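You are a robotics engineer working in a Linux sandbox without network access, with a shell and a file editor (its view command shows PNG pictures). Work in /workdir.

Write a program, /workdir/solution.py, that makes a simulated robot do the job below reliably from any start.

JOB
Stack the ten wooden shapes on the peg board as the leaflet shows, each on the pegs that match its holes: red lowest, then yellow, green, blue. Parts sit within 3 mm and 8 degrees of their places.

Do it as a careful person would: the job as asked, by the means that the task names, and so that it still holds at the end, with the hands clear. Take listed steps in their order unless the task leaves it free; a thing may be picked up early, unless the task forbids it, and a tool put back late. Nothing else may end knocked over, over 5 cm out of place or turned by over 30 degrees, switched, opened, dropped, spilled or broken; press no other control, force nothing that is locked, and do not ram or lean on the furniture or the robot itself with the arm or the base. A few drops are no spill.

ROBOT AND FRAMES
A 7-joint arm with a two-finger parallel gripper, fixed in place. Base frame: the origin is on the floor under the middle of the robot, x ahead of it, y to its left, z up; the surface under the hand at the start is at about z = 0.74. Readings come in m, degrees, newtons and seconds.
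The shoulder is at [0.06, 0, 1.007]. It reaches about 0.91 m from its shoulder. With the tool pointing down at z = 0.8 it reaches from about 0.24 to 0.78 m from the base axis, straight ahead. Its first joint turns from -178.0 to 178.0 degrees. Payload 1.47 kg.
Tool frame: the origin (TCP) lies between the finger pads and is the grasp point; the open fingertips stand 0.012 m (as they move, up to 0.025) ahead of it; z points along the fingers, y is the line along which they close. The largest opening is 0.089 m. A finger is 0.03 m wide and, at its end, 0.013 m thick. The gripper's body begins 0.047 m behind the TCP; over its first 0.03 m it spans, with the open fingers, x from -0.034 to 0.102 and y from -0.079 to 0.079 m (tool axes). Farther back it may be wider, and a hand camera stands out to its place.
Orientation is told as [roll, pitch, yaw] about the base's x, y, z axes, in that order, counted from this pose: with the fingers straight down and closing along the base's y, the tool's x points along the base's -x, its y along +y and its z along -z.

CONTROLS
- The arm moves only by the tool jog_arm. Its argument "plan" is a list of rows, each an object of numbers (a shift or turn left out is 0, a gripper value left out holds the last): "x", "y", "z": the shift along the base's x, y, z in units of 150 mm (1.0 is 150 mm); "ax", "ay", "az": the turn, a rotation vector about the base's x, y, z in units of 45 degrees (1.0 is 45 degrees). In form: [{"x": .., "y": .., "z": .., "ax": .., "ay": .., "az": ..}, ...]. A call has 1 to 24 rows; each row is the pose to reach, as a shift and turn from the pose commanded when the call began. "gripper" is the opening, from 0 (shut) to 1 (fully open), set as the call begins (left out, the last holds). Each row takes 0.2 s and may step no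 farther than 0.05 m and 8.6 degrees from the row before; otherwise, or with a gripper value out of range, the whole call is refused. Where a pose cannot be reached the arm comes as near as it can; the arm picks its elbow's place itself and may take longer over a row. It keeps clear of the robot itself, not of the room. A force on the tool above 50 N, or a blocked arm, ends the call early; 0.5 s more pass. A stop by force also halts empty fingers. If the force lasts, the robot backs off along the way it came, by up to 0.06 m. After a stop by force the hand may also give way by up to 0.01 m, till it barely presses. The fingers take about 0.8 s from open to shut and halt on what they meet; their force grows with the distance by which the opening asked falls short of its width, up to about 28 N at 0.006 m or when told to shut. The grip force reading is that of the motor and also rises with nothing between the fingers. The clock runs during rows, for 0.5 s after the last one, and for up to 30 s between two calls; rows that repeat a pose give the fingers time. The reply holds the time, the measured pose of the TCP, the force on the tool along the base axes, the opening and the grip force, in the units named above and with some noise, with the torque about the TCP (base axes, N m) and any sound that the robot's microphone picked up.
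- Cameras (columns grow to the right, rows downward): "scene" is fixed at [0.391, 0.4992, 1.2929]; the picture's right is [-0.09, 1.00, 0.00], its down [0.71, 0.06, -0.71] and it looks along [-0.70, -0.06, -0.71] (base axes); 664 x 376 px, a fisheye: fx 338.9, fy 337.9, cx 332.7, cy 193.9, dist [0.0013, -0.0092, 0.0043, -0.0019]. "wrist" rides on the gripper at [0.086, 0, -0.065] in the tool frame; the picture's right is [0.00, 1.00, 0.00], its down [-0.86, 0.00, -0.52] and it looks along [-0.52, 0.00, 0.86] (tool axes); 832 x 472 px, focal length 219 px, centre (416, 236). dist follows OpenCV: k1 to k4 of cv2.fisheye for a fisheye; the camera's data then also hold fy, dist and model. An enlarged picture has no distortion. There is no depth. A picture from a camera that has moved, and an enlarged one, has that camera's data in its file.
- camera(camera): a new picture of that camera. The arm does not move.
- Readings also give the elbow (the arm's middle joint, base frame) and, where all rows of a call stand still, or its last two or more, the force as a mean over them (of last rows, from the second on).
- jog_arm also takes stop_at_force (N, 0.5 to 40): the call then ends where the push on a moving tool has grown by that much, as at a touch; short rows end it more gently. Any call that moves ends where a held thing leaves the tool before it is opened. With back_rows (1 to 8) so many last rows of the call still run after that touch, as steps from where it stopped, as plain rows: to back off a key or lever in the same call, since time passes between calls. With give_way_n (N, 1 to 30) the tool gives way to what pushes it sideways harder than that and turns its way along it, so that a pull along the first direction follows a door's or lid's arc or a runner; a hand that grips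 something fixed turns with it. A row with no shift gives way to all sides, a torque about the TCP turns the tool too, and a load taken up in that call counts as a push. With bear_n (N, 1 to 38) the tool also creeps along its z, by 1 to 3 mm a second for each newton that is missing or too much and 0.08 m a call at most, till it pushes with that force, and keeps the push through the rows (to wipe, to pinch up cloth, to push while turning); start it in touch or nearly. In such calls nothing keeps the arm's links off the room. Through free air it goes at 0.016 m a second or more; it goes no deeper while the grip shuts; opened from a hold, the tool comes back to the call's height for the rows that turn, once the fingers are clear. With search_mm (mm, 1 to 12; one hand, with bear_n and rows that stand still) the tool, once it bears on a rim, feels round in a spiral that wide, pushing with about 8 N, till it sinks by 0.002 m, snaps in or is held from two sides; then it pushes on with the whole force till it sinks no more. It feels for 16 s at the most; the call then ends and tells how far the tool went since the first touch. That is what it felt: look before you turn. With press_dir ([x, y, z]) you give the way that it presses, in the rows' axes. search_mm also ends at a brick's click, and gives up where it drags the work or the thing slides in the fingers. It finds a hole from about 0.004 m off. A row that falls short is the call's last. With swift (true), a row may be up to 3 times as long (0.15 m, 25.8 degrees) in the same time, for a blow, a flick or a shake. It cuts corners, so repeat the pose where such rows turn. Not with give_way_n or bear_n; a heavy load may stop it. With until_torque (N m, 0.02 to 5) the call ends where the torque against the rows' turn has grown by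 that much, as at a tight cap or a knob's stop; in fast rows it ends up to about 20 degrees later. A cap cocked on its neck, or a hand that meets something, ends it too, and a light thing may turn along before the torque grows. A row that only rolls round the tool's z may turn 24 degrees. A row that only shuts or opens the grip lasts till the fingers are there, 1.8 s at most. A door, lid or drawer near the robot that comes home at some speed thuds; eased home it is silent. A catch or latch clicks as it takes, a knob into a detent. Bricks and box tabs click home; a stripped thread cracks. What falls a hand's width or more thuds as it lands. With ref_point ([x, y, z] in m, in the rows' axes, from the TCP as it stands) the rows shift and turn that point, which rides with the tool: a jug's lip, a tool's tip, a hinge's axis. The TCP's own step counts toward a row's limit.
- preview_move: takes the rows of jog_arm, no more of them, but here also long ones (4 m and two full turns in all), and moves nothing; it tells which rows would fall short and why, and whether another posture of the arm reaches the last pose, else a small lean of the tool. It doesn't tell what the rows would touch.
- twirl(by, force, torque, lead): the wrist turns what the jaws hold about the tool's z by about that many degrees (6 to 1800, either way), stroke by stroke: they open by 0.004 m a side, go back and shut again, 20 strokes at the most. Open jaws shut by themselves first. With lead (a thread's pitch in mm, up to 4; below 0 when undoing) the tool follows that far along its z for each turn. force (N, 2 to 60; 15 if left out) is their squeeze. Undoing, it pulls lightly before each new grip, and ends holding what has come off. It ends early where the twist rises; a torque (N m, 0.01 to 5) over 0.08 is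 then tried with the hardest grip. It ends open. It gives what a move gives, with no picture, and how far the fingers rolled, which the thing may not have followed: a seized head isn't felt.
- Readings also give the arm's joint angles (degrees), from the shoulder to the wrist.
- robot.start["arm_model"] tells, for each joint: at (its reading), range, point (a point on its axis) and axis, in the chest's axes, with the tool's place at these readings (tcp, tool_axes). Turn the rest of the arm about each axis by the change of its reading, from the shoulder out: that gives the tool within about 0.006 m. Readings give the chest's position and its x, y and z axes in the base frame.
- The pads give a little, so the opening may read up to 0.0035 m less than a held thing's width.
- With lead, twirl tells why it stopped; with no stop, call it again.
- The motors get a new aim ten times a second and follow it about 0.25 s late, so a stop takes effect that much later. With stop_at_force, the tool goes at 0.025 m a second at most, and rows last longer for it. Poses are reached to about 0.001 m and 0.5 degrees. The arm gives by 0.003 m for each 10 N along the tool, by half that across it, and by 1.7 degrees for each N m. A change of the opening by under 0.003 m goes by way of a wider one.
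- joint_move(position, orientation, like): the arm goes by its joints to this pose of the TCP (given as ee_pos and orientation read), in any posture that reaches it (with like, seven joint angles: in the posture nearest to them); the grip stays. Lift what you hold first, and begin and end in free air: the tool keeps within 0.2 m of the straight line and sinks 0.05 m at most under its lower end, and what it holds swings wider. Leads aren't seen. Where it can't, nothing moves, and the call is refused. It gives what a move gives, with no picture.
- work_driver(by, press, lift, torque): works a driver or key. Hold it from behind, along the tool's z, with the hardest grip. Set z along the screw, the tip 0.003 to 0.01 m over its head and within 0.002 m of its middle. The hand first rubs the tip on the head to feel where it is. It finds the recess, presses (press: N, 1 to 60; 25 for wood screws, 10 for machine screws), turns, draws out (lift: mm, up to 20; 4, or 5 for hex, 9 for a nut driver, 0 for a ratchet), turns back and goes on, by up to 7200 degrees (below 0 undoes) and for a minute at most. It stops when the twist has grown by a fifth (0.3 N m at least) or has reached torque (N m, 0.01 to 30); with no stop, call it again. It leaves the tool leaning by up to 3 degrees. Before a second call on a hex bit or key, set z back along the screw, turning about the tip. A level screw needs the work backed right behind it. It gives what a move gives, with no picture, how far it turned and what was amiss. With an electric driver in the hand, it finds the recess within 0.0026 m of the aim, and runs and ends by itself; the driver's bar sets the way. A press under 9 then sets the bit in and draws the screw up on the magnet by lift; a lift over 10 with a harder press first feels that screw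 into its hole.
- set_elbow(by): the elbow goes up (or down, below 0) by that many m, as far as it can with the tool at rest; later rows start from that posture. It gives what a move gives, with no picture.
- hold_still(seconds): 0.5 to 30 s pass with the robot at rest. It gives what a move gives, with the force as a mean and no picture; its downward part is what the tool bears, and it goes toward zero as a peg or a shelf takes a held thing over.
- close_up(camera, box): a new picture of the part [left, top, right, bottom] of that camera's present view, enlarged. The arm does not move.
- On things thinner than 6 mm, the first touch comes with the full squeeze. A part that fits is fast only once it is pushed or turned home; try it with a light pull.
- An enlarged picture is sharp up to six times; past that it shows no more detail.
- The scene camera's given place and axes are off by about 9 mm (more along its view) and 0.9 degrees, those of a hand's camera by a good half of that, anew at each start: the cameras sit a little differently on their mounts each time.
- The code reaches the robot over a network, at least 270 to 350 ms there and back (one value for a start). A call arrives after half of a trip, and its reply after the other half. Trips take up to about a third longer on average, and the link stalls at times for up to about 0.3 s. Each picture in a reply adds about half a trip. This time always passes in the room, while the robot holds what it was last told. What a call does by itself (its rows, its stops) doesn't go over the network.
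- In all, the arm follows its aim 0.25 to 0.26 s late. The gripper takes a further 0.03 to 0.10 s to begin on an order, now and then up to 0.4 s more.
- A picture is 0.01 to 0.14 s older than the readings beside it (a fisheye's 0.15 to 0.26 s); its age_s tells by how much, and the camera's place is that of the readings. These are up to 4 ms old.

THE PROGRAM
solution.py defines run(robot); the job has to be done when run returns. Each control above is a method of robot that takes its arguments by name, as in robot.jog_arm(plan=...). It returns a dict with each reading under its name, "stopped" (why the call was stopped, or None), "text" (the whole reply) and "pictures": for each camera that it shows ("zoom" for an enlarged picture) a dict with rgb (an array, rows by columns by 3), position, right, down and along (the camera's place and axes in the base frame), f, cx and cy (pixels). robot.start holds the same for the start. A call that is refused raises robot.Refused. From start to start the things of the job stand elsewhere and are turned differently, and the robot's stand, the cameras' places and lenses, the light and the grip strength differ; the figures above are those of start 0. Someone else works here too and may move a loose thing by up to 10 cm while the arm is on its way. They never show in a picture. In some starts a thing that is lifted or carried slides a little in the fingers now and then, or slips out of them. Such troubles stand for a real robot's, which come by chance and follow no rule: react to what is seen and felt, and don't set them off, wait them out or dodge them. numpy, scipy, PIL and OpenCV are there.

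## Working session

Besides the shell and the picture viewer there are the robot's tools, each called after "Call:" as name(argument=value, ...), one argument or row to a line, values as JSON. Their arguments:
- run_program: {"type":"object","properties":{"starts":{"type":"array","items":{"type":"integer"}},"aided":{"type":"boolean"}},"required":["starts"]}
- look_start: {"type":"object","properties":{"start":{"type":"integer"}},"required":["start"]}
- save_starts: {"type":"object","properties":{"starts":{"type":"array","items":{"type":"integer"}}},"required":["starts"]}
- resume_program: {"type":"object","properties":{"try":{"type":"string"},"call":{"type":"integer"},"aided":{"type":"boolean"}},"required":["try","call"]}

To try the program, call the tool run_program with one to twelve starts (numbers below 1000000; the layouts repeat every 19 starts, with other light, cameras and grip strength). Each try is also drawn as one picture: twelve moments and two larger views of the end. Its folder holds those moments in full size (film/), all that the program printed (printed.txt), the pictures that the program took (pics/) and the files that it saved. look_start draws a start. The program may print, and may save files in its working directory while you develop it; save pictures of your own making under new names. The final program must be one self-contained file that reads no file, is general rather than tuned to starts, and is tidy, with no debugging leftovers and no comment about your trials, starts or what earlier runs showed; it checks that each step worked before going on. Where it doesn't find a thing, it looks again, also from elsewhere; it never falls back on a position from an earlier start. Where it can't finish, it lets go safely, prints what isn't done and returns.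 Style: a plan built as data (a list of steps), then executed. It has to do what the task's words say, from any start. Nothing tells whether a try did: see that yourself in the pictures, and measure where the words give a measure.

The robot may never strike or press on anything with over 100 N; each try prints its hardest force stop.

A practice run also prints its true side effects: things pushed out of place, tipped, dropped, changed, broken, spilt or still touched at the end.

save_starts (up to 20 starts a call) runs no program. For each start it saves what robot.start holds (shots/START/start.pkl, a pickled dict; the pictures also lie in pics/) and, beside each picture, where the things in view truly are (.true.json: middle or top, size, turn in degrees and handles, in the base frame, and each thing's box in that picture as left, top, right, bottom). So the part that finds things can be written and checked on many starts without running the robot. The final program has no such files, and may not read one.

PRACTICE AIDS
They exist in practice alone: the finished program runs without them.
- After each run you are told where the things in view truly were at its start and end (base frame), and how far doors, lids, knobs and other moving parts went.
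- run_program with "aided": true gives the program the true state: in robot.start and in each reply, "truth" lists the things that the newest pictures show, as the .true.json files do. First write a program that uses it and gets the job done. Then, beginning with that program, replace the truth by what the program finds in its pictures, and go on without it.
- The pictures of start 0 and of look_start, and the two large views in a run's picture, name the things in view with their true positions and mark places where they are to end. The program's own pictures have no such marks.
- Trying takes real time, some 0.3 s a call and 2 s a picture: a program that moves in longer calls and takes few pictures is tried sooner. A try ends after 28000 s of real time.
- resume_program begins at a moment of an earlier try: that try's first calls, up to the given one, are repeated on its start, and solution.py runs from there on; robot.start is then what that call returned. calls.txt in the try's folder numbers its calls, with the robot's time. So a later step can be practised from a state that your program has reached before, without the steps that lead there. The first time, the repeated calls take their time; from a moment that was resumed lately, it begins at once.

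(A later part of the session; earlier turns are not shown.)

View /workdir/dev/m_wrist.png

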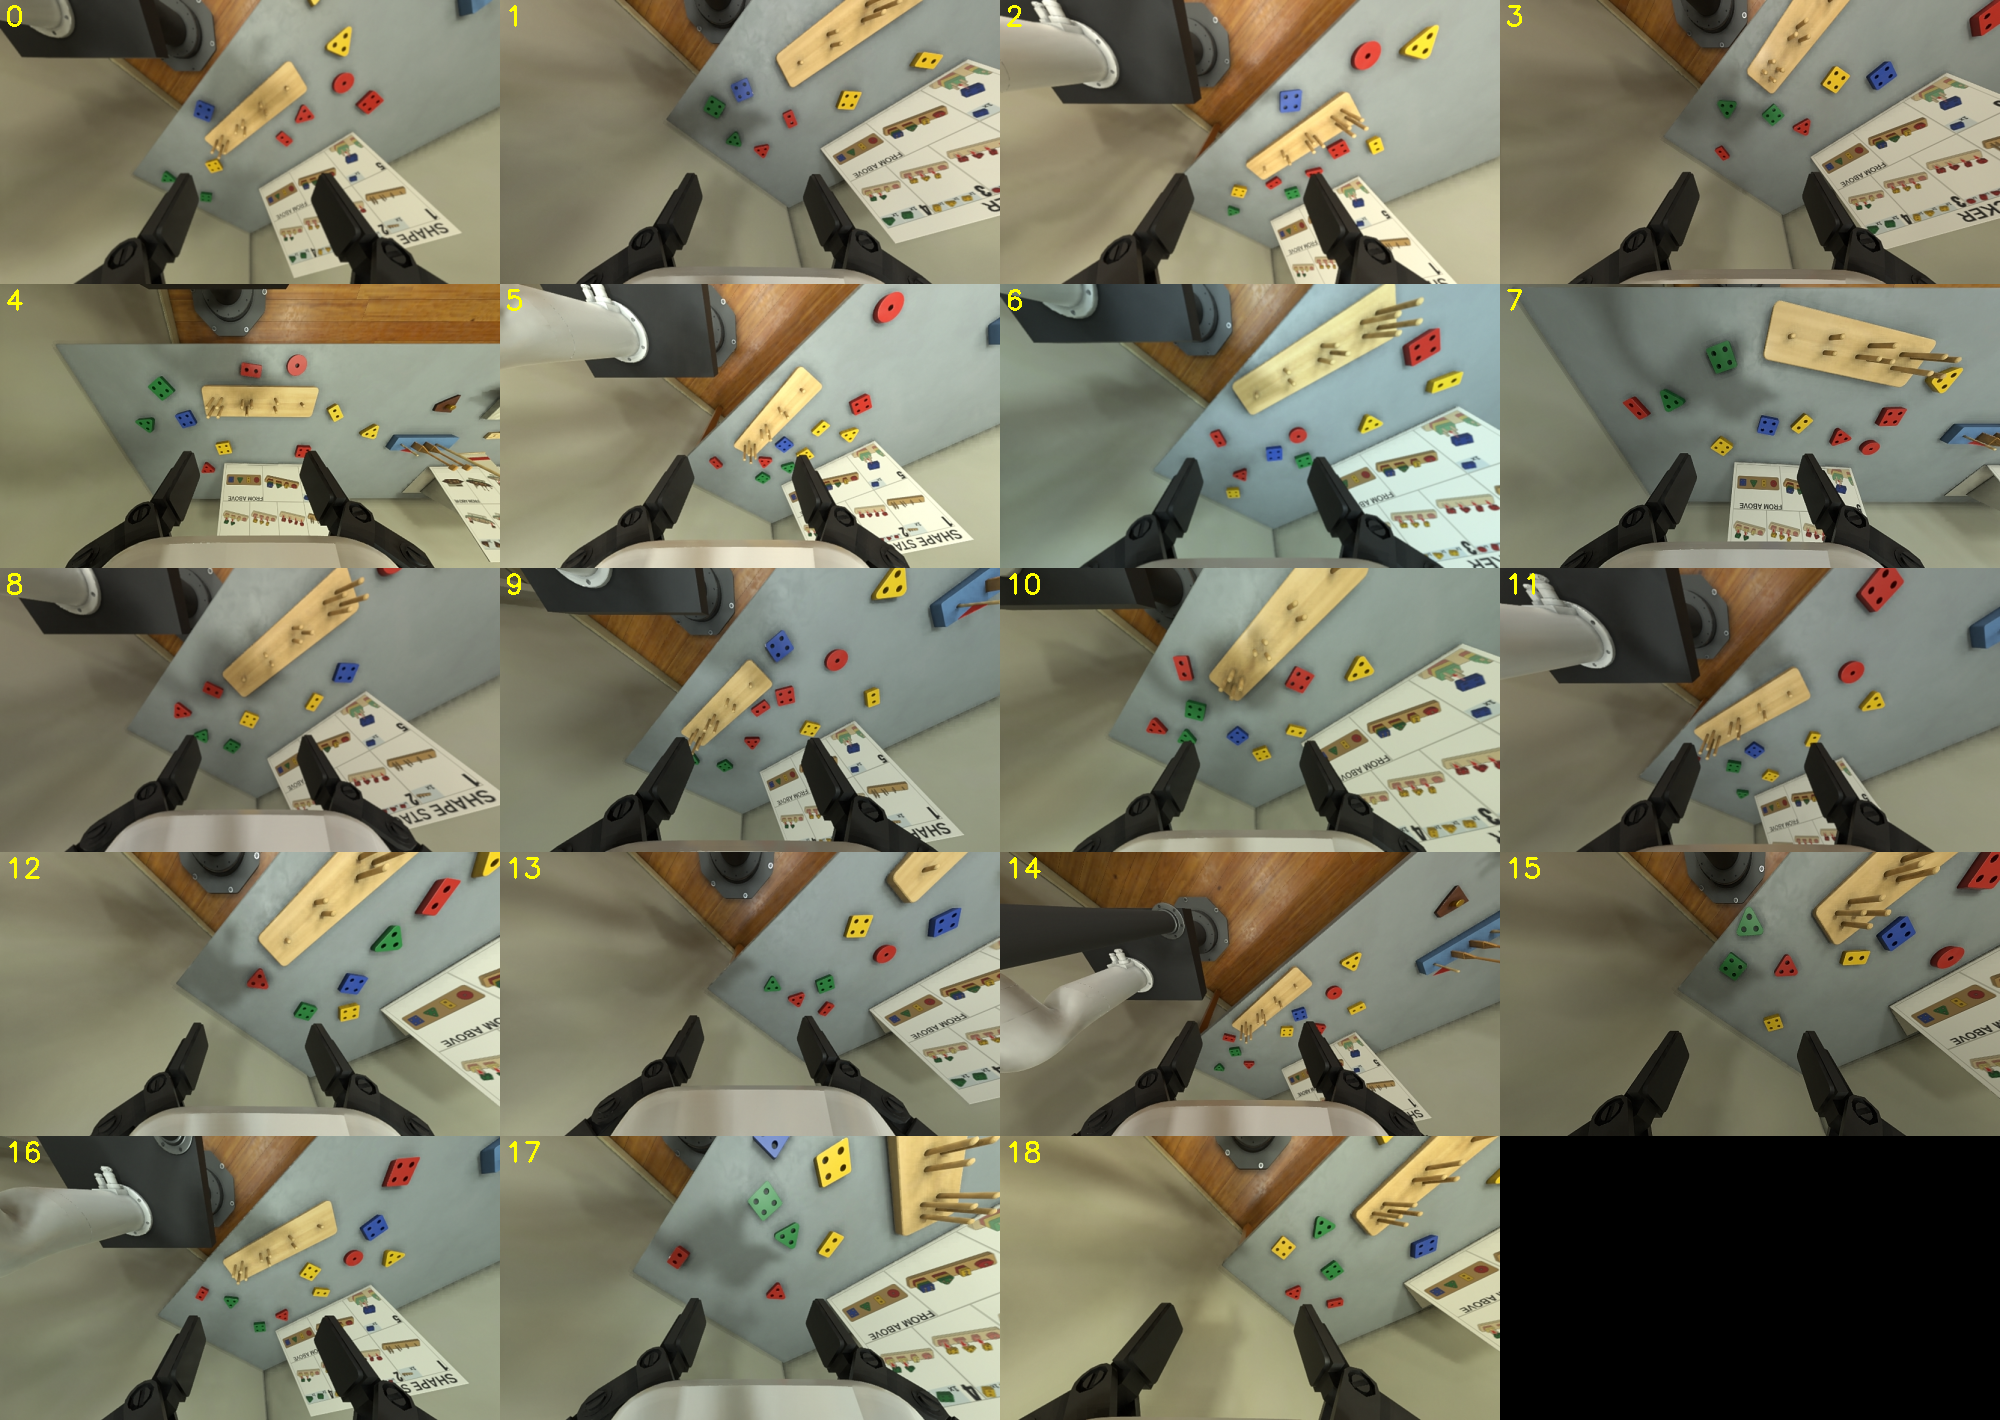

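View /workdir/dev/m_scene.png

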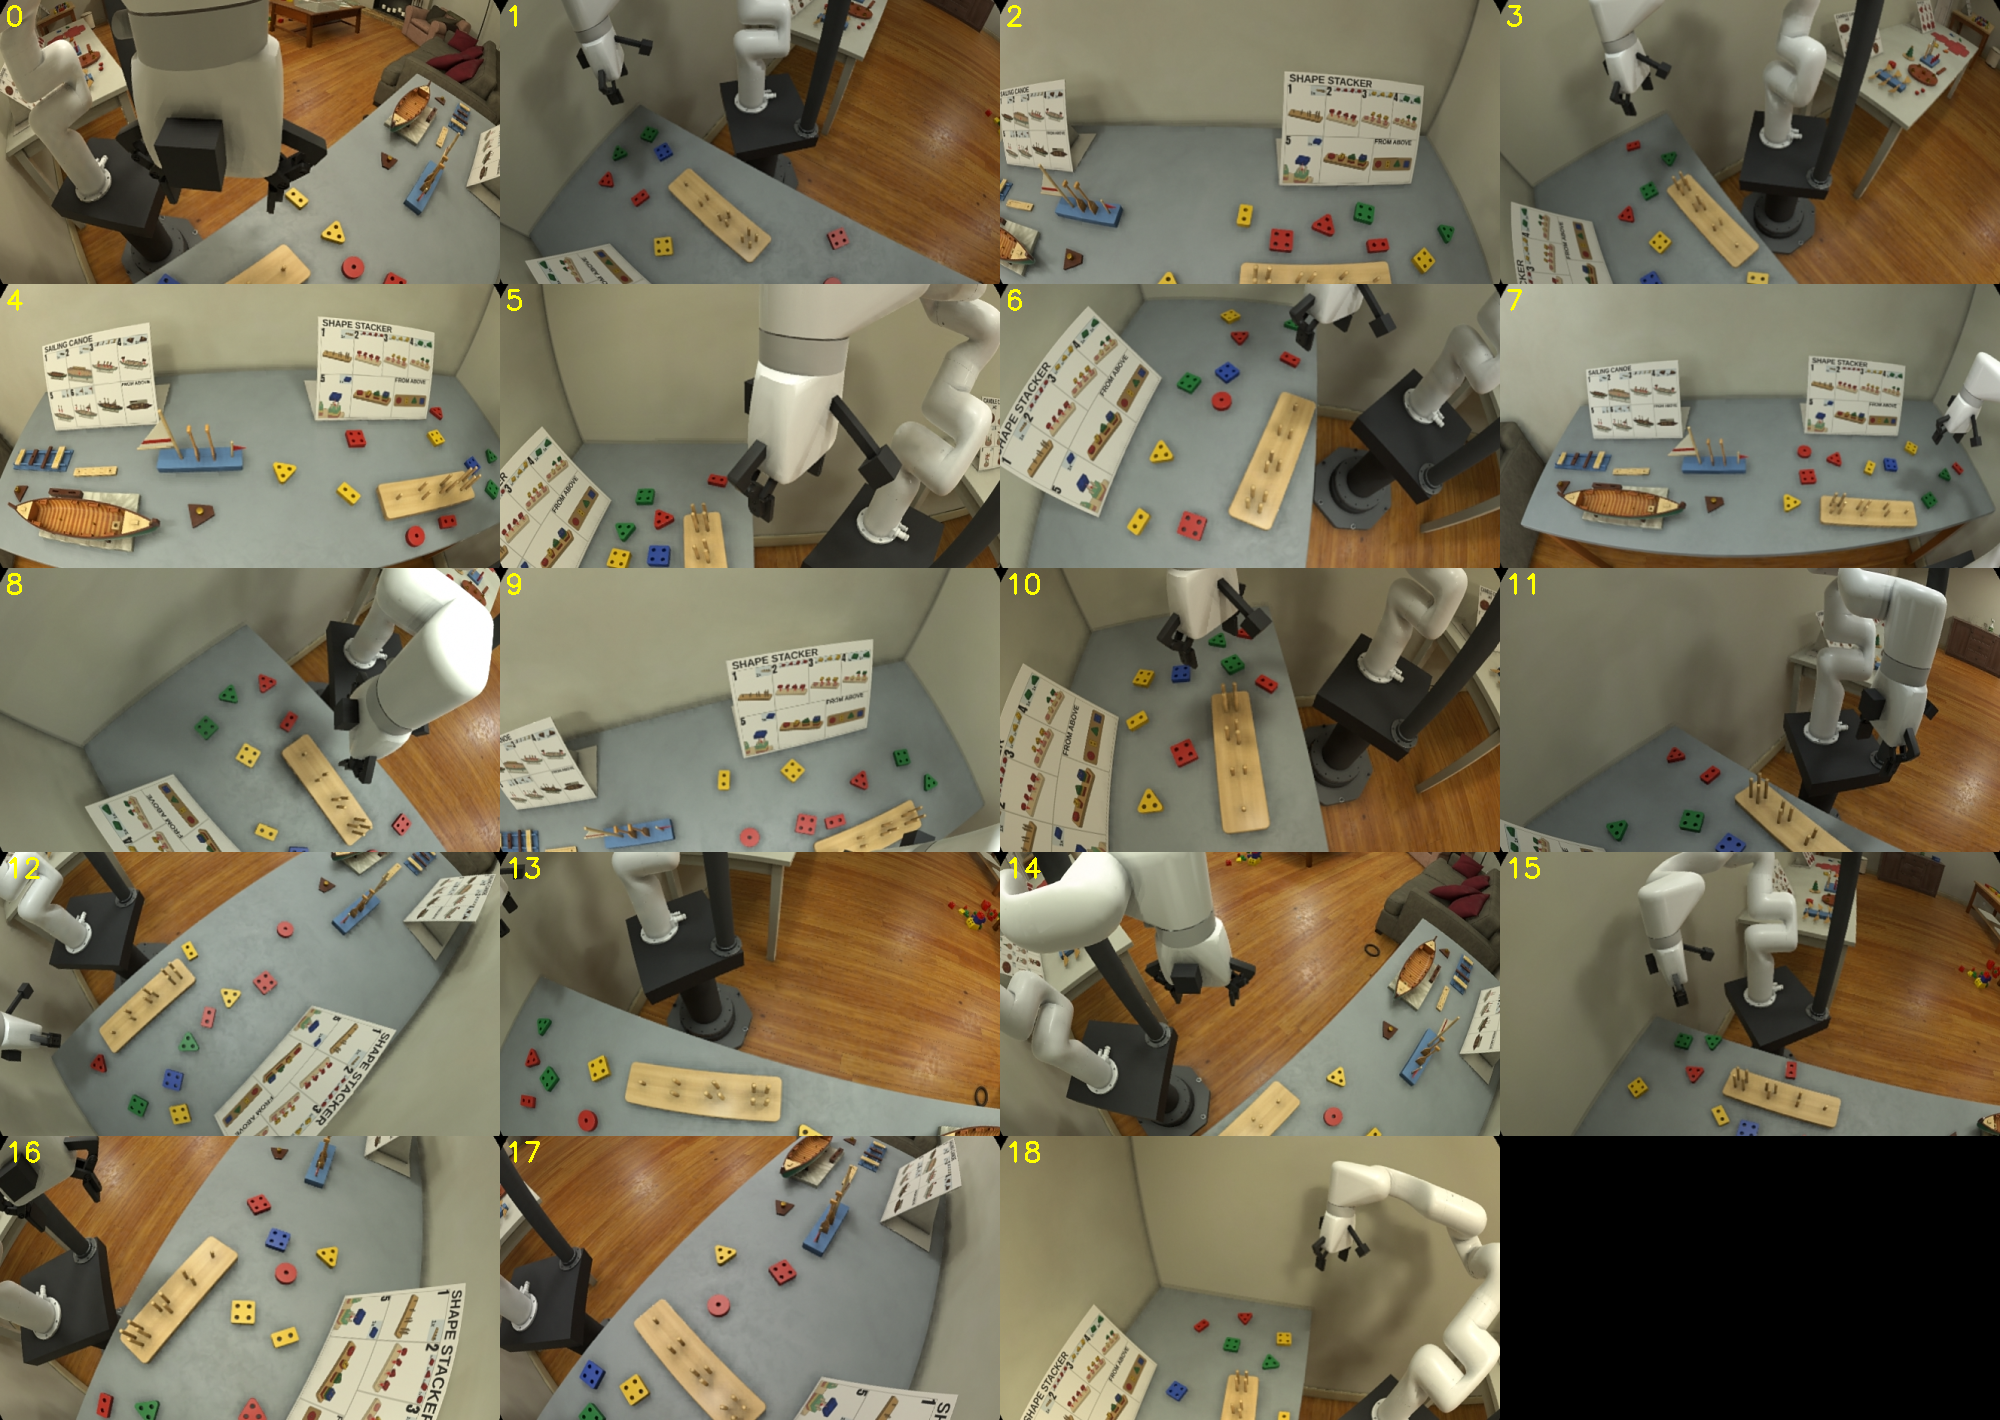

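```bash
cd /workdir; python3 - <<'E'
import pickle, numpy as np
for s in range(19):
    d=pickle.load(open(f'shots/{s}/start.pkl','rb'))
    p=d['pictures']['wrist']
    print(s,d['chest position'],np.round(p['position']-d['ee_pos'],4),p['along'],p['right'],d['arm_model']['range'][0],d['grip_width'])
E
cat > solution.py <<'E'
import pickle, numpy as np
from scipy.spatial.transform import Rotation as Rot
R0=np.diag([-1.,1,-1])
LOG=[]
def run(robot):
    def rec(name,r):
        LOG.append((name,r)); print('==',name); print(r['text']); print({k:v['rgb'].shape for k,v in r.get('pictures',{}).items()}, [k for k in r])
        return r
    T=robot.start['truth']
    print(T)
    def go(p,rpy):
        az=np.degrees(np.arctan2(p[1],p[0]-.06))
        j7=(az-rpy[2]-180+180)%360-180
        return rec('jm',robot.joint_move(position=list(map(float,p)),orientation=list(map(float,rpy)),like=[az,0,0,90,0,90,float(np.clip(j7,-170,170))]))
    def shots(boxes):
        rec('cam',robot.camera(camera='wrist'))
        for b in boxes: rec('zoom',robot.close_up(camera='wrist',box=b))
    rec('zs',robot.close_up(camera='scene',box=[410,35,590,190]))
    go([0.433,0.154,0.95],[0,0,90])
    shots([[316,100,516,213],[266,50,566,220]])
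    go([0.433,0.06,0.87],[0,0,-90])
    shots([[316,150,516,263],[266,100,566,270]])
    rec('jog',robot.jog_arm(plan=[{'y':0.2},{'y':0.4},{'y':0.6}]))
    shots([[316,150,516,263]])
    go([0.433,0.1,0.90],[0,0,180])
    shots([[266,100,566,270]])
    go([0.62,0.025,0.80],[0,0,-80])
    shots([[316,130,516,243]])
    print(robot.preview_move(plan=[{'x':0.5},{'x':1.0},{'x':1.5}]))
    go([0.511,-0.235,0.80],[0,0,-114])
    shots([[316,130,516,243]])
    pickle.dump(LOG,open('log.pkl','wb'))
E
```

```text
0 [0.0001, -0.0, 1.0071] [-0.086   0.0008  0.0643] [ 5.171e-01 -5.000e-04 -8.559e-01] [ 5.e-04  1.e+00 -4.e-04] [-175.0, 175.0] 0.0891
1 [-0.0002, -0.0001, 1.007] [-0.0865 -0.0008  0.0642] [ 5.165e-01  1.000e-04 -8.564e-01] [-1.1e-03  1.0e+00 -6.0e-04] [-175.0, 175.0] 0.0888
2 [-0.0001, 0.0002, 1.0071] [-0.0857  0.0004  0.0645] [ 0.5151 -0.0013 -0.8572] [ 1.9e-03  1.0e+00 -4.0e-04] [-175.0, 175.0] 0.0889
3 [0.0002, -0.0001, 1.0067] [-0.0862  0.0007  0.0645] [ 5.17e-01  2.00e-04 -8.56e-01] [-6.e-04  1.e+00 -1.e-04] [-175.0, 175.0] 0.0889
4 [-0.0, -0.0002, 1.0071] [-0.0868  0.0005  0.0643] [ 0.5164 -0.001  -0.8564] [ 5.e-04  1.e+00 -8.e-04] [-175.0, 175.0] 0.0887
5 [0.0, -0.0, 1.007] [-0.0872 -0.0001  0.0639] [ 0.5168 -0.001  -0.8561] [ 5.e-04  1.e+00 -9.e-04] [-175.0, 175.0] 0.0888
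6 [0.0001, 0.0001, 1.007] [-0.0856 -0.0005  0.0643] [ 5.177e-01 -8.000e-04 -8.556e-01] [ 1.e-03  1.e+00 -3.e-04] [-175.0, 175.0] 0.0889
7 [0.0, 0.0, 1.0072] [-0.087  -0.0001  0.0641] [ 0.5169 -0.0019 -0.856 ] [ 0.0017  1.     -0.0011] [-175.0, 175.0] 0.089
8 [0.0001, -0.0, 1.0068] [-0.0856  0.0002  0.0643] [ 0.5169  0.0013 -0.8561] [2.0e-04 1.0e+00 1.6e-03] [-175.0, 175.0] 0.0887
9 [-0.0, 0.0002, 1.007] [-0.0861  0.0012  0.064 ] [ 5.173e-01  2.000e-04 -8.558e-01] [0.0012 1.     0.0011] [-175.0, 175.0] 0.0887
10 [-0.0, -0.0, 1.0069] [-0.0857  0.0006  0.0642] [ 0.5172  0.0009 -0.8559] [-2.3e-03  1.0e+00 -4.0e-04] [-175.0, 175.0] 0.0887
11 [-0.0, -0.0002, 1.0072] [-0.086   0.0006  0.0644] [ 0.5169  0.0013 -0.8561] [-5.0e-04  1.0e+00  1.2e-03] [-175.0, 175.0] 0.089
12 [-0.0001, -0.0001, 1.007] [-0.0862 -0.0009  0.0642] [ 5.168e-01 -8.000e-04 -8.561e-01] [-0.e+00  1.e+00 -9.e-04] [-175.0, 175.0] 0.0891
13 [0.0001, -0.0, 1.0069] [-0.0859 -0.0009  0.0641] [ 5.163e-01  4.000e-04 -8.564e-01] [-4.e-04  1.e+00  2.e-04] [-175.0, 175.0] 0.0887
14 [0.0, 0.0, 1.007] [-0.0855  0.0001  0.064 ] [ 5.166e-01  3.000e-04 -8.562e-01] [5.e-04 1.e+00 6.e-04] [-175.0, 175.0] 0.0886
15 [-0.0002, -0.0002, 1.007] [-0.0867  0.0009  0.0643] [ 5.151e-01 -6.000e-04 -8.571e-01] [1.6e-03 1.0e+00 2.0e-04] [-175.0, 175.0] 0.0889
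16 [0.0001, 0.0001, 1.0071] [-0.0868 -0.0005  0.0644] [ 0.5162 -0.0028 -0.8564] [ 0.      1.     -0.0033] [-175.0, 175.0] 0.089
17 [0.0, 0.0, 1.0069] [-0.0858  0.0006  0.0641] [ 0.5165 -0.0012 -0.8563] [-5.0e-04  1.0e+00 -1.7e-03] [-175.0, 175.0] 0.0887
18 [0.0001, 0.0002, 1.0069] [-0.0859 -0.0004  0.0639] [ 0.5173 -0.     -0.8558] [8.e-04 1.e+00 6.e-04] [-175.0, 175.0] 0.0886
```

Call:
run_program(
  starts=[4],
  aided=true,
)

```text
start 4: the program ran to its end; ended at 29 s after 22 calls; force stops 1, the hardest at 50 N; side effects: shape blue square is still touched; picture: runs/003_start4/film.png
truly, at the start (base frame, m): peg board middle [0.433, 0.154, 0.788], turned -91.0 degrees; wooden circle middle [0.33, 0.251, 0.748], turned 160.0 degrees; wooden oblong middle [0.342, 0.128, 0.748], turned 172.0 degrees; wooden oblong middle [0.473, 0.403, 0.748], turned -52.0 degrees; wooden triangle middle [0.739, -0.063, 0.748], turned -145.0 degrees; wooden triangle middle [0.544, 0.556, 0.748], turned 74.0 degrees; wooden triangle middle [0.511, -0.235, 0.748], turned 156.0 degrees; wooden square middle [0.64, 0.332, 0.748], turned -2.0 degrees; wooden square middle [0.62, 0.025, 0.748], turned -170.0 degrees; wooden square middle [0.393, -0.136, 0.748], turned 123.0 degrees; wooden square middle [0.495, -0.089, 0.748], turned -164.0 degrees
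truly, at the end (base frame, m): peg board middle [0.433, 0.154, 0.788], turned -91.0 degrees; wooden circle middle [0.33, 0.251, 0.748], turned 160.0 degrees; wooden oblong middle [0.342, 0.128, 0.748], turned 172.0 degrees; wooden oblong middle [0.473, 0.403, 0.748], turned -52.0 degrees; wooden triangle middle [0.739, -0.063, 0.748], turned -145.0 degrees; wooden triangle middle [0.544, 0.556, 0.748], turned 74.0 degrees; wooden triangle middle [0.511, -0.235, 0.748], turned 156.0 degrees; wooden square middle [0.64, 0.332, 0.748], turned -2.0 degrees; wooden square middle [0.61, -0.017, 0.748], turned -174.0 degrees; wooden square middle [0.393, -0.136, 0.748], turned 123.0 degrees; wooden square middle [0.492, -0.093, 0.748], turned -163.0 degrees; shape stacker leaflet middle [0.809, 0.224, 0.873], turned -92.0 degrees
.756]}, {'name': 'wooden oblong', 'centre': [0.342, 0.128, 0.748], 'size': [0.032, 0.056, 0.016], 'yaw': 172.0, 'tilt': 0, 'foot_top_z': [0.74, 0.756]}, {'name': 'wooden oblong', 'centre': [0.473, 0.403, 0.748], 'size': [0.032, 0.056, 0.016], 'yaw': -52.0, 'tilt': 0, 'foot_top_z': [0.74, 0.756]}, {'name': 'wooden triangle', 'centre': [0.739, -0.063, 0.748], 'size': [0.058, 0.053, 0.016], 'yaw': -145.0, 'tilt': 0, 'foot_top_z': [0.74, 0.756]}, {'name': 'wooden triangle', 'centre': [0.544, 0.556, 0.748], 'size': [0.058, 0.053, 0.016], 'yaw': 74.0, 'tilt': 0, 'foot_top_z': [0.74, 0.756]}, {'name': 'wooden triangle', 'centre': [0.511, -0.235, 0.748], 'size': [0.058, 0.053, 0.016], 'yaw': 156.0, 'tilt': 0, 'foot_top_z': [0.74, 0.756]}, {'name': 'wooden square', 'centre': [0.64, 0.332, 0.748], 'size': [0.052, 0.052, 0.016], 'yaw': -2.0, 'tilt': 0, 'foot_top_z': [0.74, 0.756]}, {'name': 'wooden square', 'centre': [0.62, 0.025, 0.748], 'size': [0.052, 0.052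, 0.016], 'yaw': -170.0, 'tilt': 0, 'foot_top_z': [0.74, 0.756]}, {'name': 'wooden square', 'centre': [0.393, -0.136, 0.748], 'size': [0.052, 0.052, 0.016], 'yaw': 123.0, 'tilt': 0, 'foot_top_z': [0.74, 0.756]}, {'name': 'wooden square', 'centre': [0.495, -0.089, 0.748], 'size': [0.052, 0.052, 0.016], 'yaw': -164.0, 'tilt': 0, 'foot_top_z': [0.74, 0.756]}, {'name': 'shape stacker leaflet', 'centre': [0.809, 0.224, 0.873], 'size': [0.42, 0.193, 0.265], 'yaw': -92.0, 'tilt': 0, 'foot_top_z': [0.74, 1.005]}], 'pictures': {}}
== jm
t: 27.6
ee_pos: [0.5713, -0.0646, 0.7593]
orientation: [-7.7, 0.4, -90.1]
contact_force: [0.1, 1.1, 4.5]
moment: [-0.04, 0.23, -0.12]
grip_width: 0.0887
finger_force: 0.0
joint angles: [-12.5, 31.3, 5.9, 109.6, -5.0, 47.1, -93.4]
elbow: [0.2526, -0.0368, 1.2273]
chest position: [-0.0, -0.0002, 1.0071]
chest axes: [[1.0, 0.0, 0.0], [0.0, 1.0, 0.0], [0.0, 0.0, 1.0]]
stops so far: 1, the hardest at 50 N
stopped: the force on the tool passed its limit at 50 N (the readings are from after the stop); the commanded pose is now the measured one
{} ['stopped', 'text', 't', 'ee_pos', 'orientation', 'contact_force', 'moment', 'grip_width', 'finger_force', 'joint angles', 'elbow', 'chest position', 'chest axes', 'stops so far', 'truth', 'pictures']
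== cam
taken
{'wrist': (472, 832, 3)} ['stopped', 'text', 'taken', 'truth', 'pictures']
== zoom
4.16 times; it has an f, cx and cy of its own
{'zoom': (472, 832, 3)} ['stopped', 'text', '4.16 times; it has an f, cx and cy of its own', 'truth', 'pictures']
```

```bash
cd /workdir/runs/003_start4; ls -R . | head -60; cat calls.txt; grep -v "^chest\|^elbow\|^\[{" printed.txt | cut -c1-300 | head -170
```

```text
.:
calls.txt
film
film.png
log.pkl
pics
printed.txt
solution.py

./film:
00_0s.png
01_0s.png
02_7s.png
03_7s.png
04_13s.png
05_13s.png
06_20s.png
07_20s.png
08_26s.png
09_26s.png
10_29s.png
11_29s.png

./pics:
000_scene.json
000_scene.png
000_wrist.json
000_wrist.png
001_zoom.json
001_zoom.png
004_wrist.json
004_wrist.png
005_zoom.json
005_zoom.png
006_zoom.json
006_zoom.png
009_wrist.json
009_wrist.png
010_zoom.json
010_zoom.png
011_zoom.json
011_zoom.png
013_wrist.json
013_wrist.png
014_zoom.json
014_zoom.png
017_wrist.json
017_wrist.png
018_zoom.json
018_zoom.png
020_wrist.json
020_wrist.png
021_zoom.json
021_zoom.png
025_wrist.json
025_wrist.png
026_zoom.json
026_zoom.png
1 0.3 s close_up
2 6.5 s joint_move
3 6.9 s camera
4 7.5 s close_up
5 8.1 s close_up
6 13.1 s joint_move
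7 13.4 s camera
8 14.0 s close_up
9 14.5 s close_up
10 16.2 s jog_arm
11 16.5 s camera
12 17.1 s close_up
13 19.9 s joint_move
14 20.4 s camera
15 20.9 s close_up
16 24.1 s joint_move
17 24.5 s camera
18 25.1 s close_up
19 25.8 s preview_move
20 27.6 s joint_move
21 28.0 s camera
22 28.6 s close_up
== zs
2.36 times; it has an f, cx and cy of its own
{'zoom': (664, 664, 3)} ['stopped', 'text', '2.36 times; it has an f, cx and cy of its own', 'truth', 'pictures']
== jm
t: 6.5
ee_pos: [0.4332, 0.1541, 0.9498]
orientation: [0.0, 0.1, 90.1]
contact_force: [-0.5, -0.5, 0.1]
moment: [-0.01, -0.02, 0.06]
grip_width: 0.0887
finger_force: 0.0
joint angles: [21.4, -11.3, 1.1, 132.0, 0.2, 59.4, 112.3]
{} ['stopped', 'text', 't', 'ee_pos', 'orientation', 'contact_force', 'moment', 'grip_width', 'finger_force', 'joint angles', 'elbow', 'chest position', 'chest axes', 'truth', 'pictures']
== cam
taken
{'wrist': (472, 832, 3)} ['stopped', 'text', 'taken', 'truth', 'pictures']
== zoom
4.16 times; it has an f, cx and cy of its own
{'zoom': (472, 832, 3)} ['stopped', 'text', '4.16 times; it has an f, cx and cy of its own', 'truth', 'pictures']
== zoom
2.77 times; it has an f, cx and cy of its own
{'zoom': (472, 832, 3)} ['stopped', 'text', '2.77 times; it has an f, cx and cy of its own', 'truth', 'pictures']
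== jm
t: 13.1
ee_pos: [0.4329, 0.0598, 0.8702]
orientation: [0.0, 0.2, -90.0]
contact_force: [0.4, 0.6, 0.8]
moment: [0.01, -0.01, 0.0]
grip_width: 0.0887
finger_force: 0.1
joint angles: [16.2, -9.4, -7.2, 144.3, -1.3, 45.0, -80.0]
{} ['stopped', 'text', 't', 'ee_pos', 'orientation', 'contact_force', 'moment', 'grip_width', 'finger_force', 'joint angles', 'elbow', 'chest position', 'chest axes', 'truth', 'pictures']
== cam
taken
{'wrist': (472, 832, 3)} ['stopped', 'text', 'taken', 'truth', 'pictures']
== zoom
4.16 times; it has an f, cx and cy of its own
{'zoom': (472, 832, 3)} ['stopped', 'text', '4.16 times; it has an f, cx and cy of its own', 'truth', 'pictures']
== zoom
2.77 times; it has an f, cx and cy of its own
{'zoom': (472, 832, 3)} ['stopped', 'text', '2.77 times; it has an f, cx and cy of its own', 'truth', 'pictures']
== jog
t: 16.2
ee_pos: [0.4331, 0.151, 0.871]
orientation: [-0.1, 0.0, -90.1]
contact_force: [-0.5, -0.2, -0.4]
moment: [0.02, -0.06, -0.02]
grip_width: 0.0887
finger_force: 0.1
joint angles: [21.8, -4.6, 0.2, 139.3, 0.1, 45.4, -68.0]
joints allow a turn about the tool's z of: [240.0, -100.0]
{} ['stopped', 'text', 't', 'ee_pos', 'orientation', 'contact_force', 'moment', 'grip_width', 'finger_force', 'joint angles', 'elbow', "joints allow a turn about the tool's z of", 'chest position', 'chest axes', 'truth', 'pictures']
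== cam
taken
{'wrist': (472, 832, 3)} ['stopped', 'text', 'taken', 'truth', 'pictures']
== zoom
4.16 times; it has an f, cx and cy of its own
{'zoom': (472, 832, 3)} ['stopped', 'text', '4.16 times; it has an f, cx and cy of its own', 'truth', 'pictures']
== jm
t: 19.9
ee_pos: [0.4328, 0.0996, 0.9002]
orientation: [-0.1, 0.2, 180.0]
contact_force: [-0.1, -0.1, 0.7]
moment: [-0.03, 0.01, 0.01]
grip_width: 0.0887
finger_force: 0.0
joint angles: [12.2, -11.1, 2.7, 140.5, 0.8, 50.3, 14.3]
{} ['stopped', 'text', 't', 'ee_pos', 'orientation', 'contact_force', 'moment', 'grip_width', 'finger_force', 'joint angles', 'elbow', 'chest position', 'chest axes', 'truth', 'pictures']
== cam
taken
{'wrist': (472, 832, 3)} ['stopped', 'text', 'taken', 'truth', 'pictures']
== zoom
2.77 times; it has an f, cx and cy of its own
{'zoom': (472, 832, 3)} ['stopped', 'text', '2.77 times; it has an f, cx and cy of its own', 'truth', 'pictures']
== jm
t: 24.1
ee_pos: [0.6197, 0.0249, 0.7997]
orientation: [0.0, -0.1, -80.1]
contact_force: [-0.2, 0.0, 0.0]
moment: [0.03, -0.01, 0.02]
grip_width: 0.0887
finger_force: 0.1
joint angles: [-26.1, 34.0, 32.4, 105.3, -24.1, 47.7, -81.5]
{} ['stopped', 'text', 't', 'ee_pos', 'orientation', 'contact_force', 'moment', 'grip_width', 'finger_force', 'joint angles', 'elbow', 'chest position', 'chest axes', 'truth', 'pictures']
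== cam
taken
{'wrist': (472, 832, 3)} ['stopped', 'text', 'taken', 'truth', 'pictures']
== zoom
4.16 times; it has an f, cx and cy of its own
{'zoom': (472, 832, 3)} ['stopped', 'text', '4.16 times; it has an f, cx and cy of its own', 'truth', 'pictures']
{'stopped': None, 'text': 'would fall short: row 3 (row 3: the arm is stretched; short by 0.061 m and 0.0 degrees; no clear posture reaches the last pose from here; it does with the tool turned by [5.0, -30.0, 0.0] degrees about the base axes)', 'would fall short': 'row 3 (row 3: the arm is stretche
== jm
t: 27.6
ee_pos: [0.5713, -0.0646, 0.7593]
orientation: [-7.7, 0.4, -90.1]
contact_force: [0.1, 1.1, 4.5]
moment: [-0.04, 0.23, -0.12]
grip_width: 0.0887
finger_force: 0.0
joint angles: [-12.5, 31.3, 5.9, 109.6, -5.0, 47.1, -93.4]
stops so far: 1, the hardest at 50 N
stopped: the force on the tool passed its limit at 50 N (the readings are from after the stop); the commanded pose is now the measured one
{} ['stopped', 'text', 't', 'ee_pos', 'orientation', 'contact_force', 'moment', 'grip_width', 'finger_force', 'joint angles', 'elbow', 'chest position', 'chest axes', 'stops so far', 'truth', 'pictures']
== cam
taken
{'wrist': (472, 832, 3)} ['stopped', 'text', 'taken', 'truth', 'pictures']
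== zoom
4.16 times; it has an f, cx and cy of its own
{'zoom': (472, 832, 3)} ['stopped', 'text', '4.16 times; it has an f, cx and cy of its own', 'truth', 'pictures']
```

View /workdir/runs/003_start4/film.png

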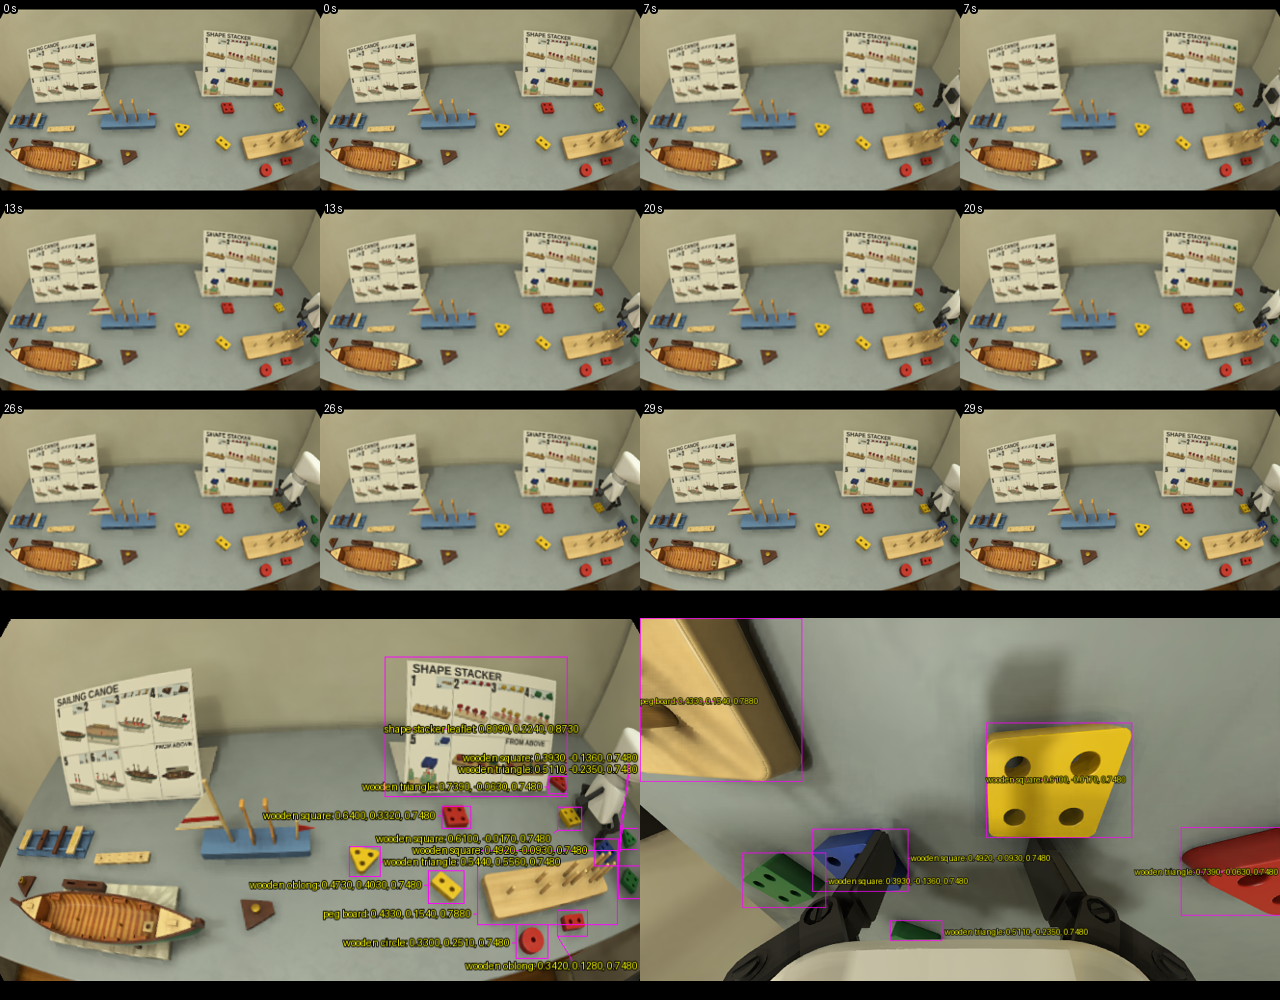

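```bash
cd /workdir/runs/003_start4/pics; python3 -c "
import cv2,numpy as np
n=['004_wrist','006_zoom','009_wrist','011_zoom','017_wrist','018_zoom','020_wrist','021_zoom']
ims=[cv2.imread(k+'.png') for k in n]
cv2.imwrite('/workdir/dev/a.png',np.vstack([np.hstack(ims[i:i+2]) for i in range(0,8,2)]))
"; cat 020_wrist.json 021_zoom.json
```

```text
{"position": [0.6049, 0.111, 0.864], "right": [0.9853, 0.171, -0.0008], "down": [0.1464, -0.8413, 0.5204], "along": [0.0882, -0.5129, -0.8539], "f": 219.1, "cx": 416.0, "cy": 236.0, "age_s": 0.102}{"position": [0.6049, 0.111, 0.864], "right": [0.9853, 0.1707, -0.0008], "down": [0.1461, -0.8412, 0.5206], "along": [0.0881, -0.5131, -0.8538], "f": 911.5, "cx": 416.0, "cy": 441.9, "age_s": 0.106}
```

View /workdir/dev/a.png

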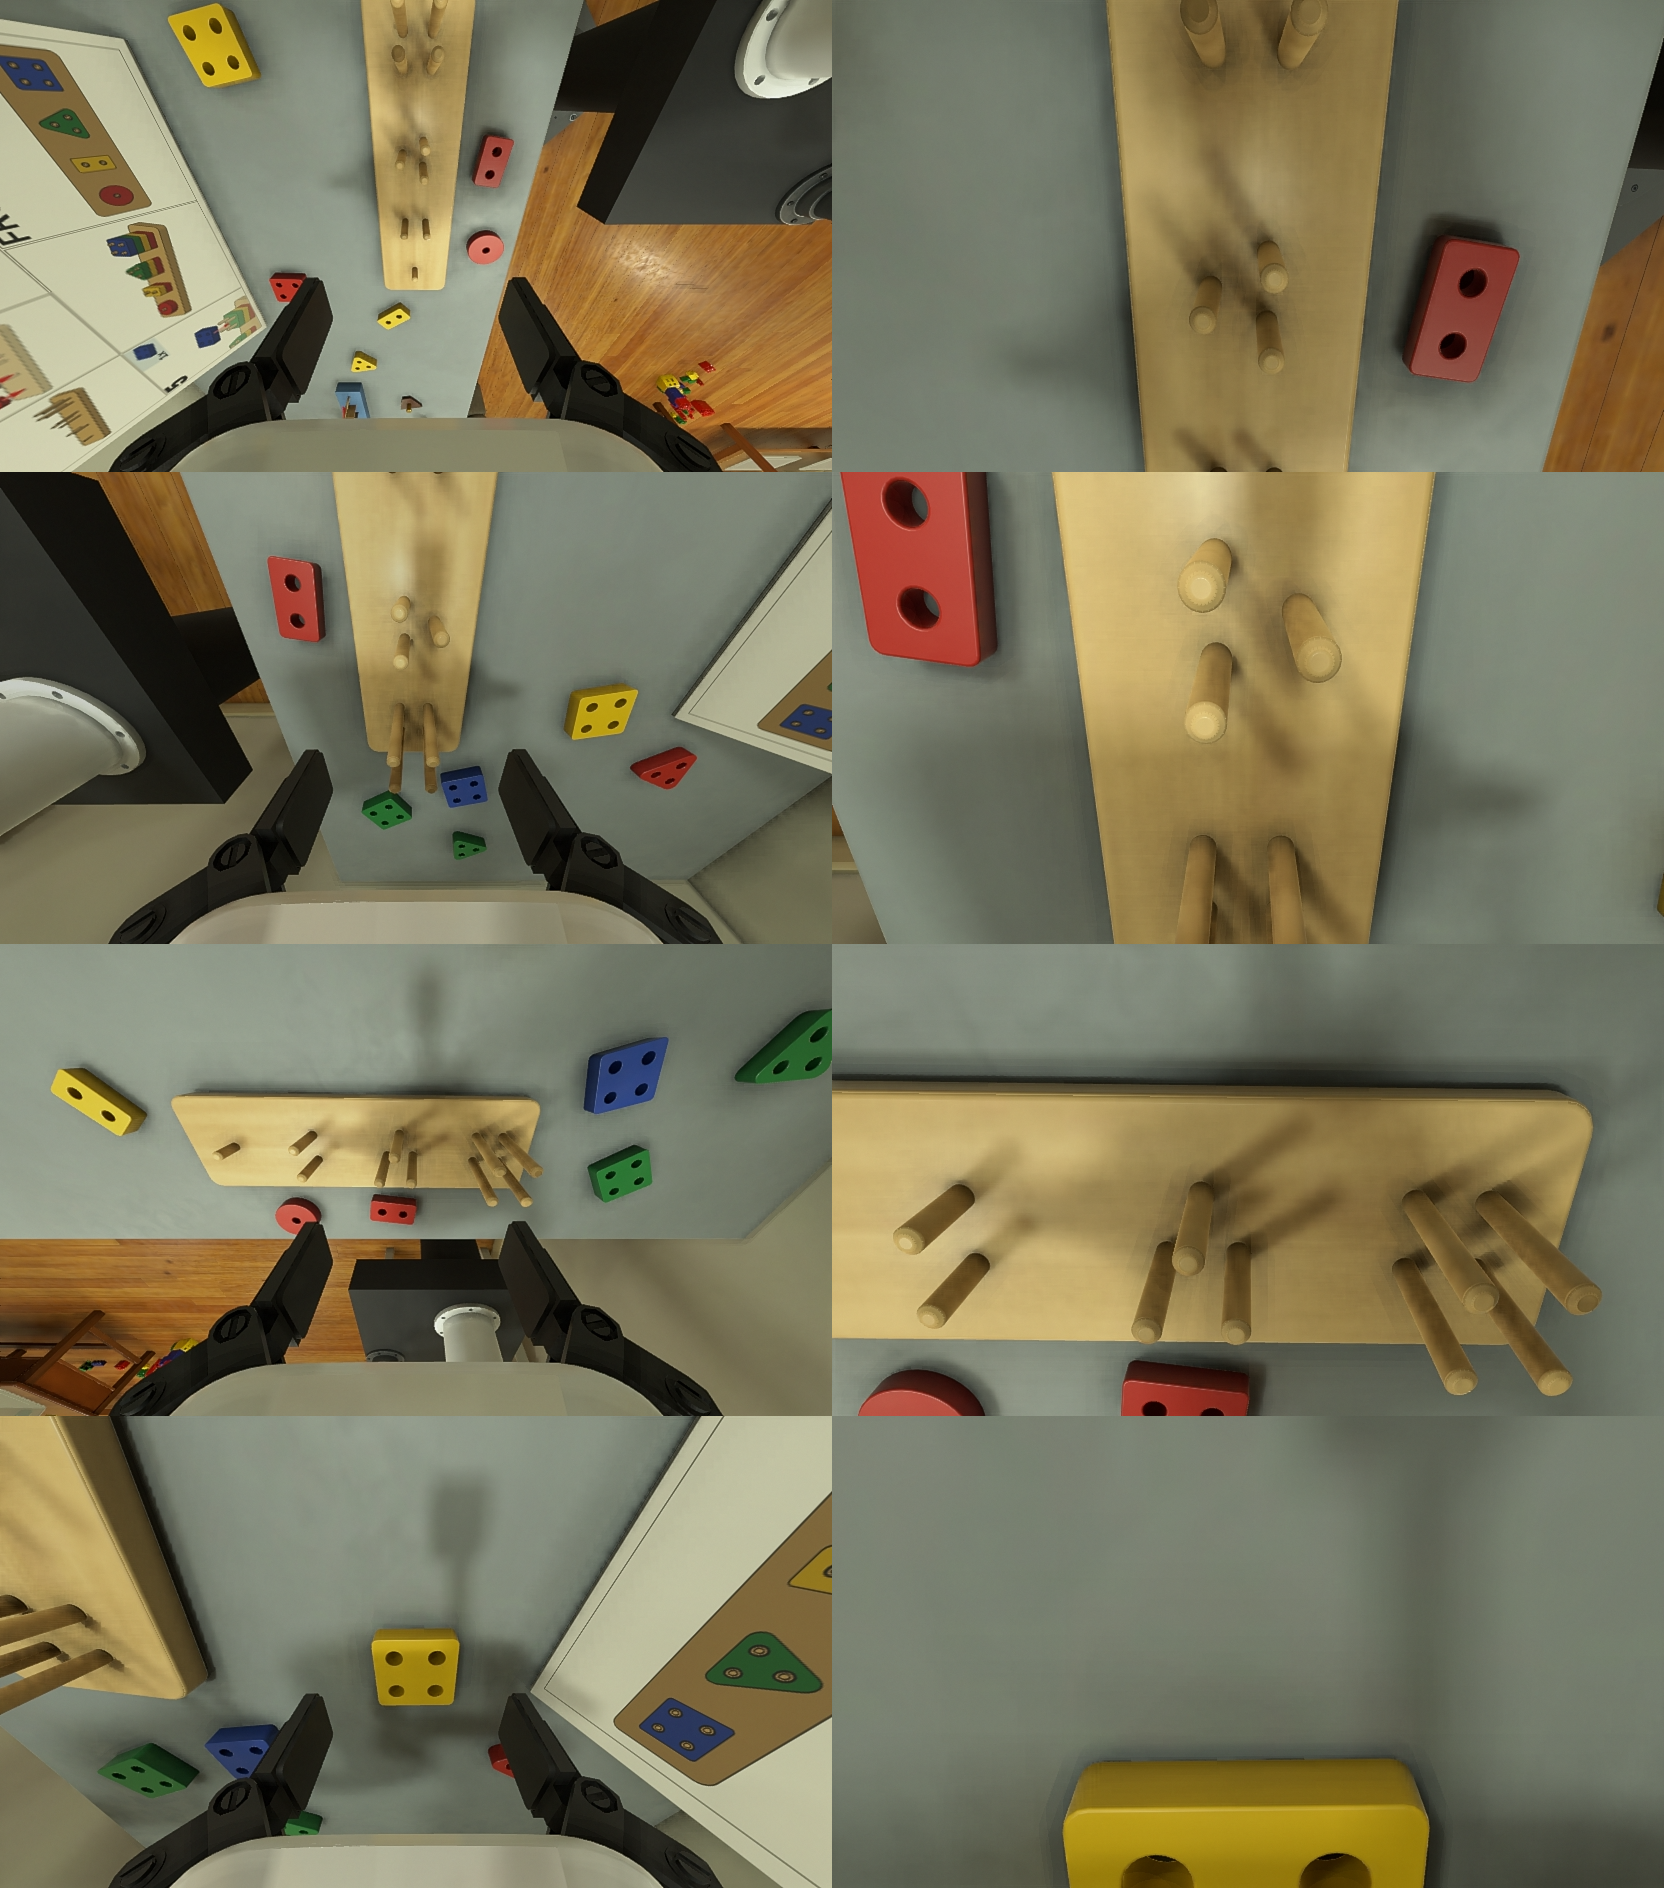

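View /workdir/runs/003_start4/pics/001_zoom.png

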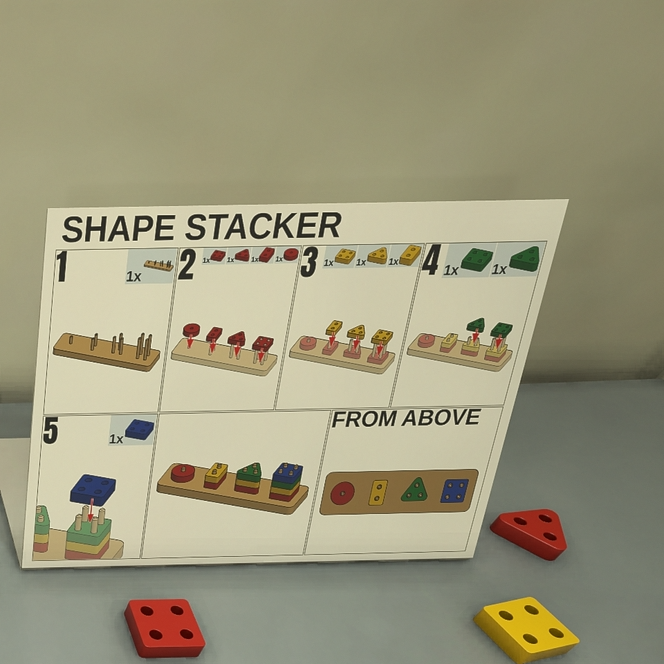

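```bash
cd /workdir; cat > dev/top.py <<'E'
import pickle, json, numpy as np, cv2
def proj(p,P):
    d=P-p['position']; x=d@p['right']; y=d@p['down']; z=d@p['along']
    if 'dist' in p:
        r=np.hypot(x,y); th=np.arctan2(r,z); k=p['dist']
        t=th*(1+k[0]*th**2+k[1]*th**4+k[2]*th**6+k[3]*th**8)
        u=p['f']*t*x/r+p['cx']; v=p['fy']*t*y/r+p['cy']; u[th>1.3]=-9
    else:
        u=p['f']*x/z+p['cx']; v=p['f']*y/z+p['cy']; u[z<0]=-9
    return (u-.5).astype('f4'),(v-.5).astype('f4')
xs=np.arange(1.1,-0.4,-0.004); ys=np.arange(1.2,-0.6,-0.004)
X,Y=np.meshgrid(xs,ys,indexing='ij'); P=np.dstack([X,Y,X*0+.74])
ims=[]
for s in range(19):
    d=pickle.load(open(f'shots/{s}/start.pkl','rb'))
    o=[cv2.remap(d['pictures'][c]['rgb'][:,:,::-1].copy(),*proj(d['pictures'][c],P),1) for c in ['wrist','scene']]
    m=(o[0].max(2)<60)[...,None]
    im=np.where(m,o[1],o[0]).copy()
    c=(int(1.2/.004),int((1.1-.06)/.004))
    cv2.circle(im,c,4,(255,0,255),-1)
    for r in (.45,.72): cv2.circle(im,c,int(r/.004),(255,0,255),1)
    cv2.putText(im,str(s),(5,25),0,0.9,(0,255,255),2)
    ims.append(im)
ims.append(ims[0]*0)
cv2.imwrite('dev/a.png',np.vstack([np.hstack(ims[i*4:i*4+4]) for i in range(5)]))
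E
python3 dev/top.py
```

```text
(no output)
```

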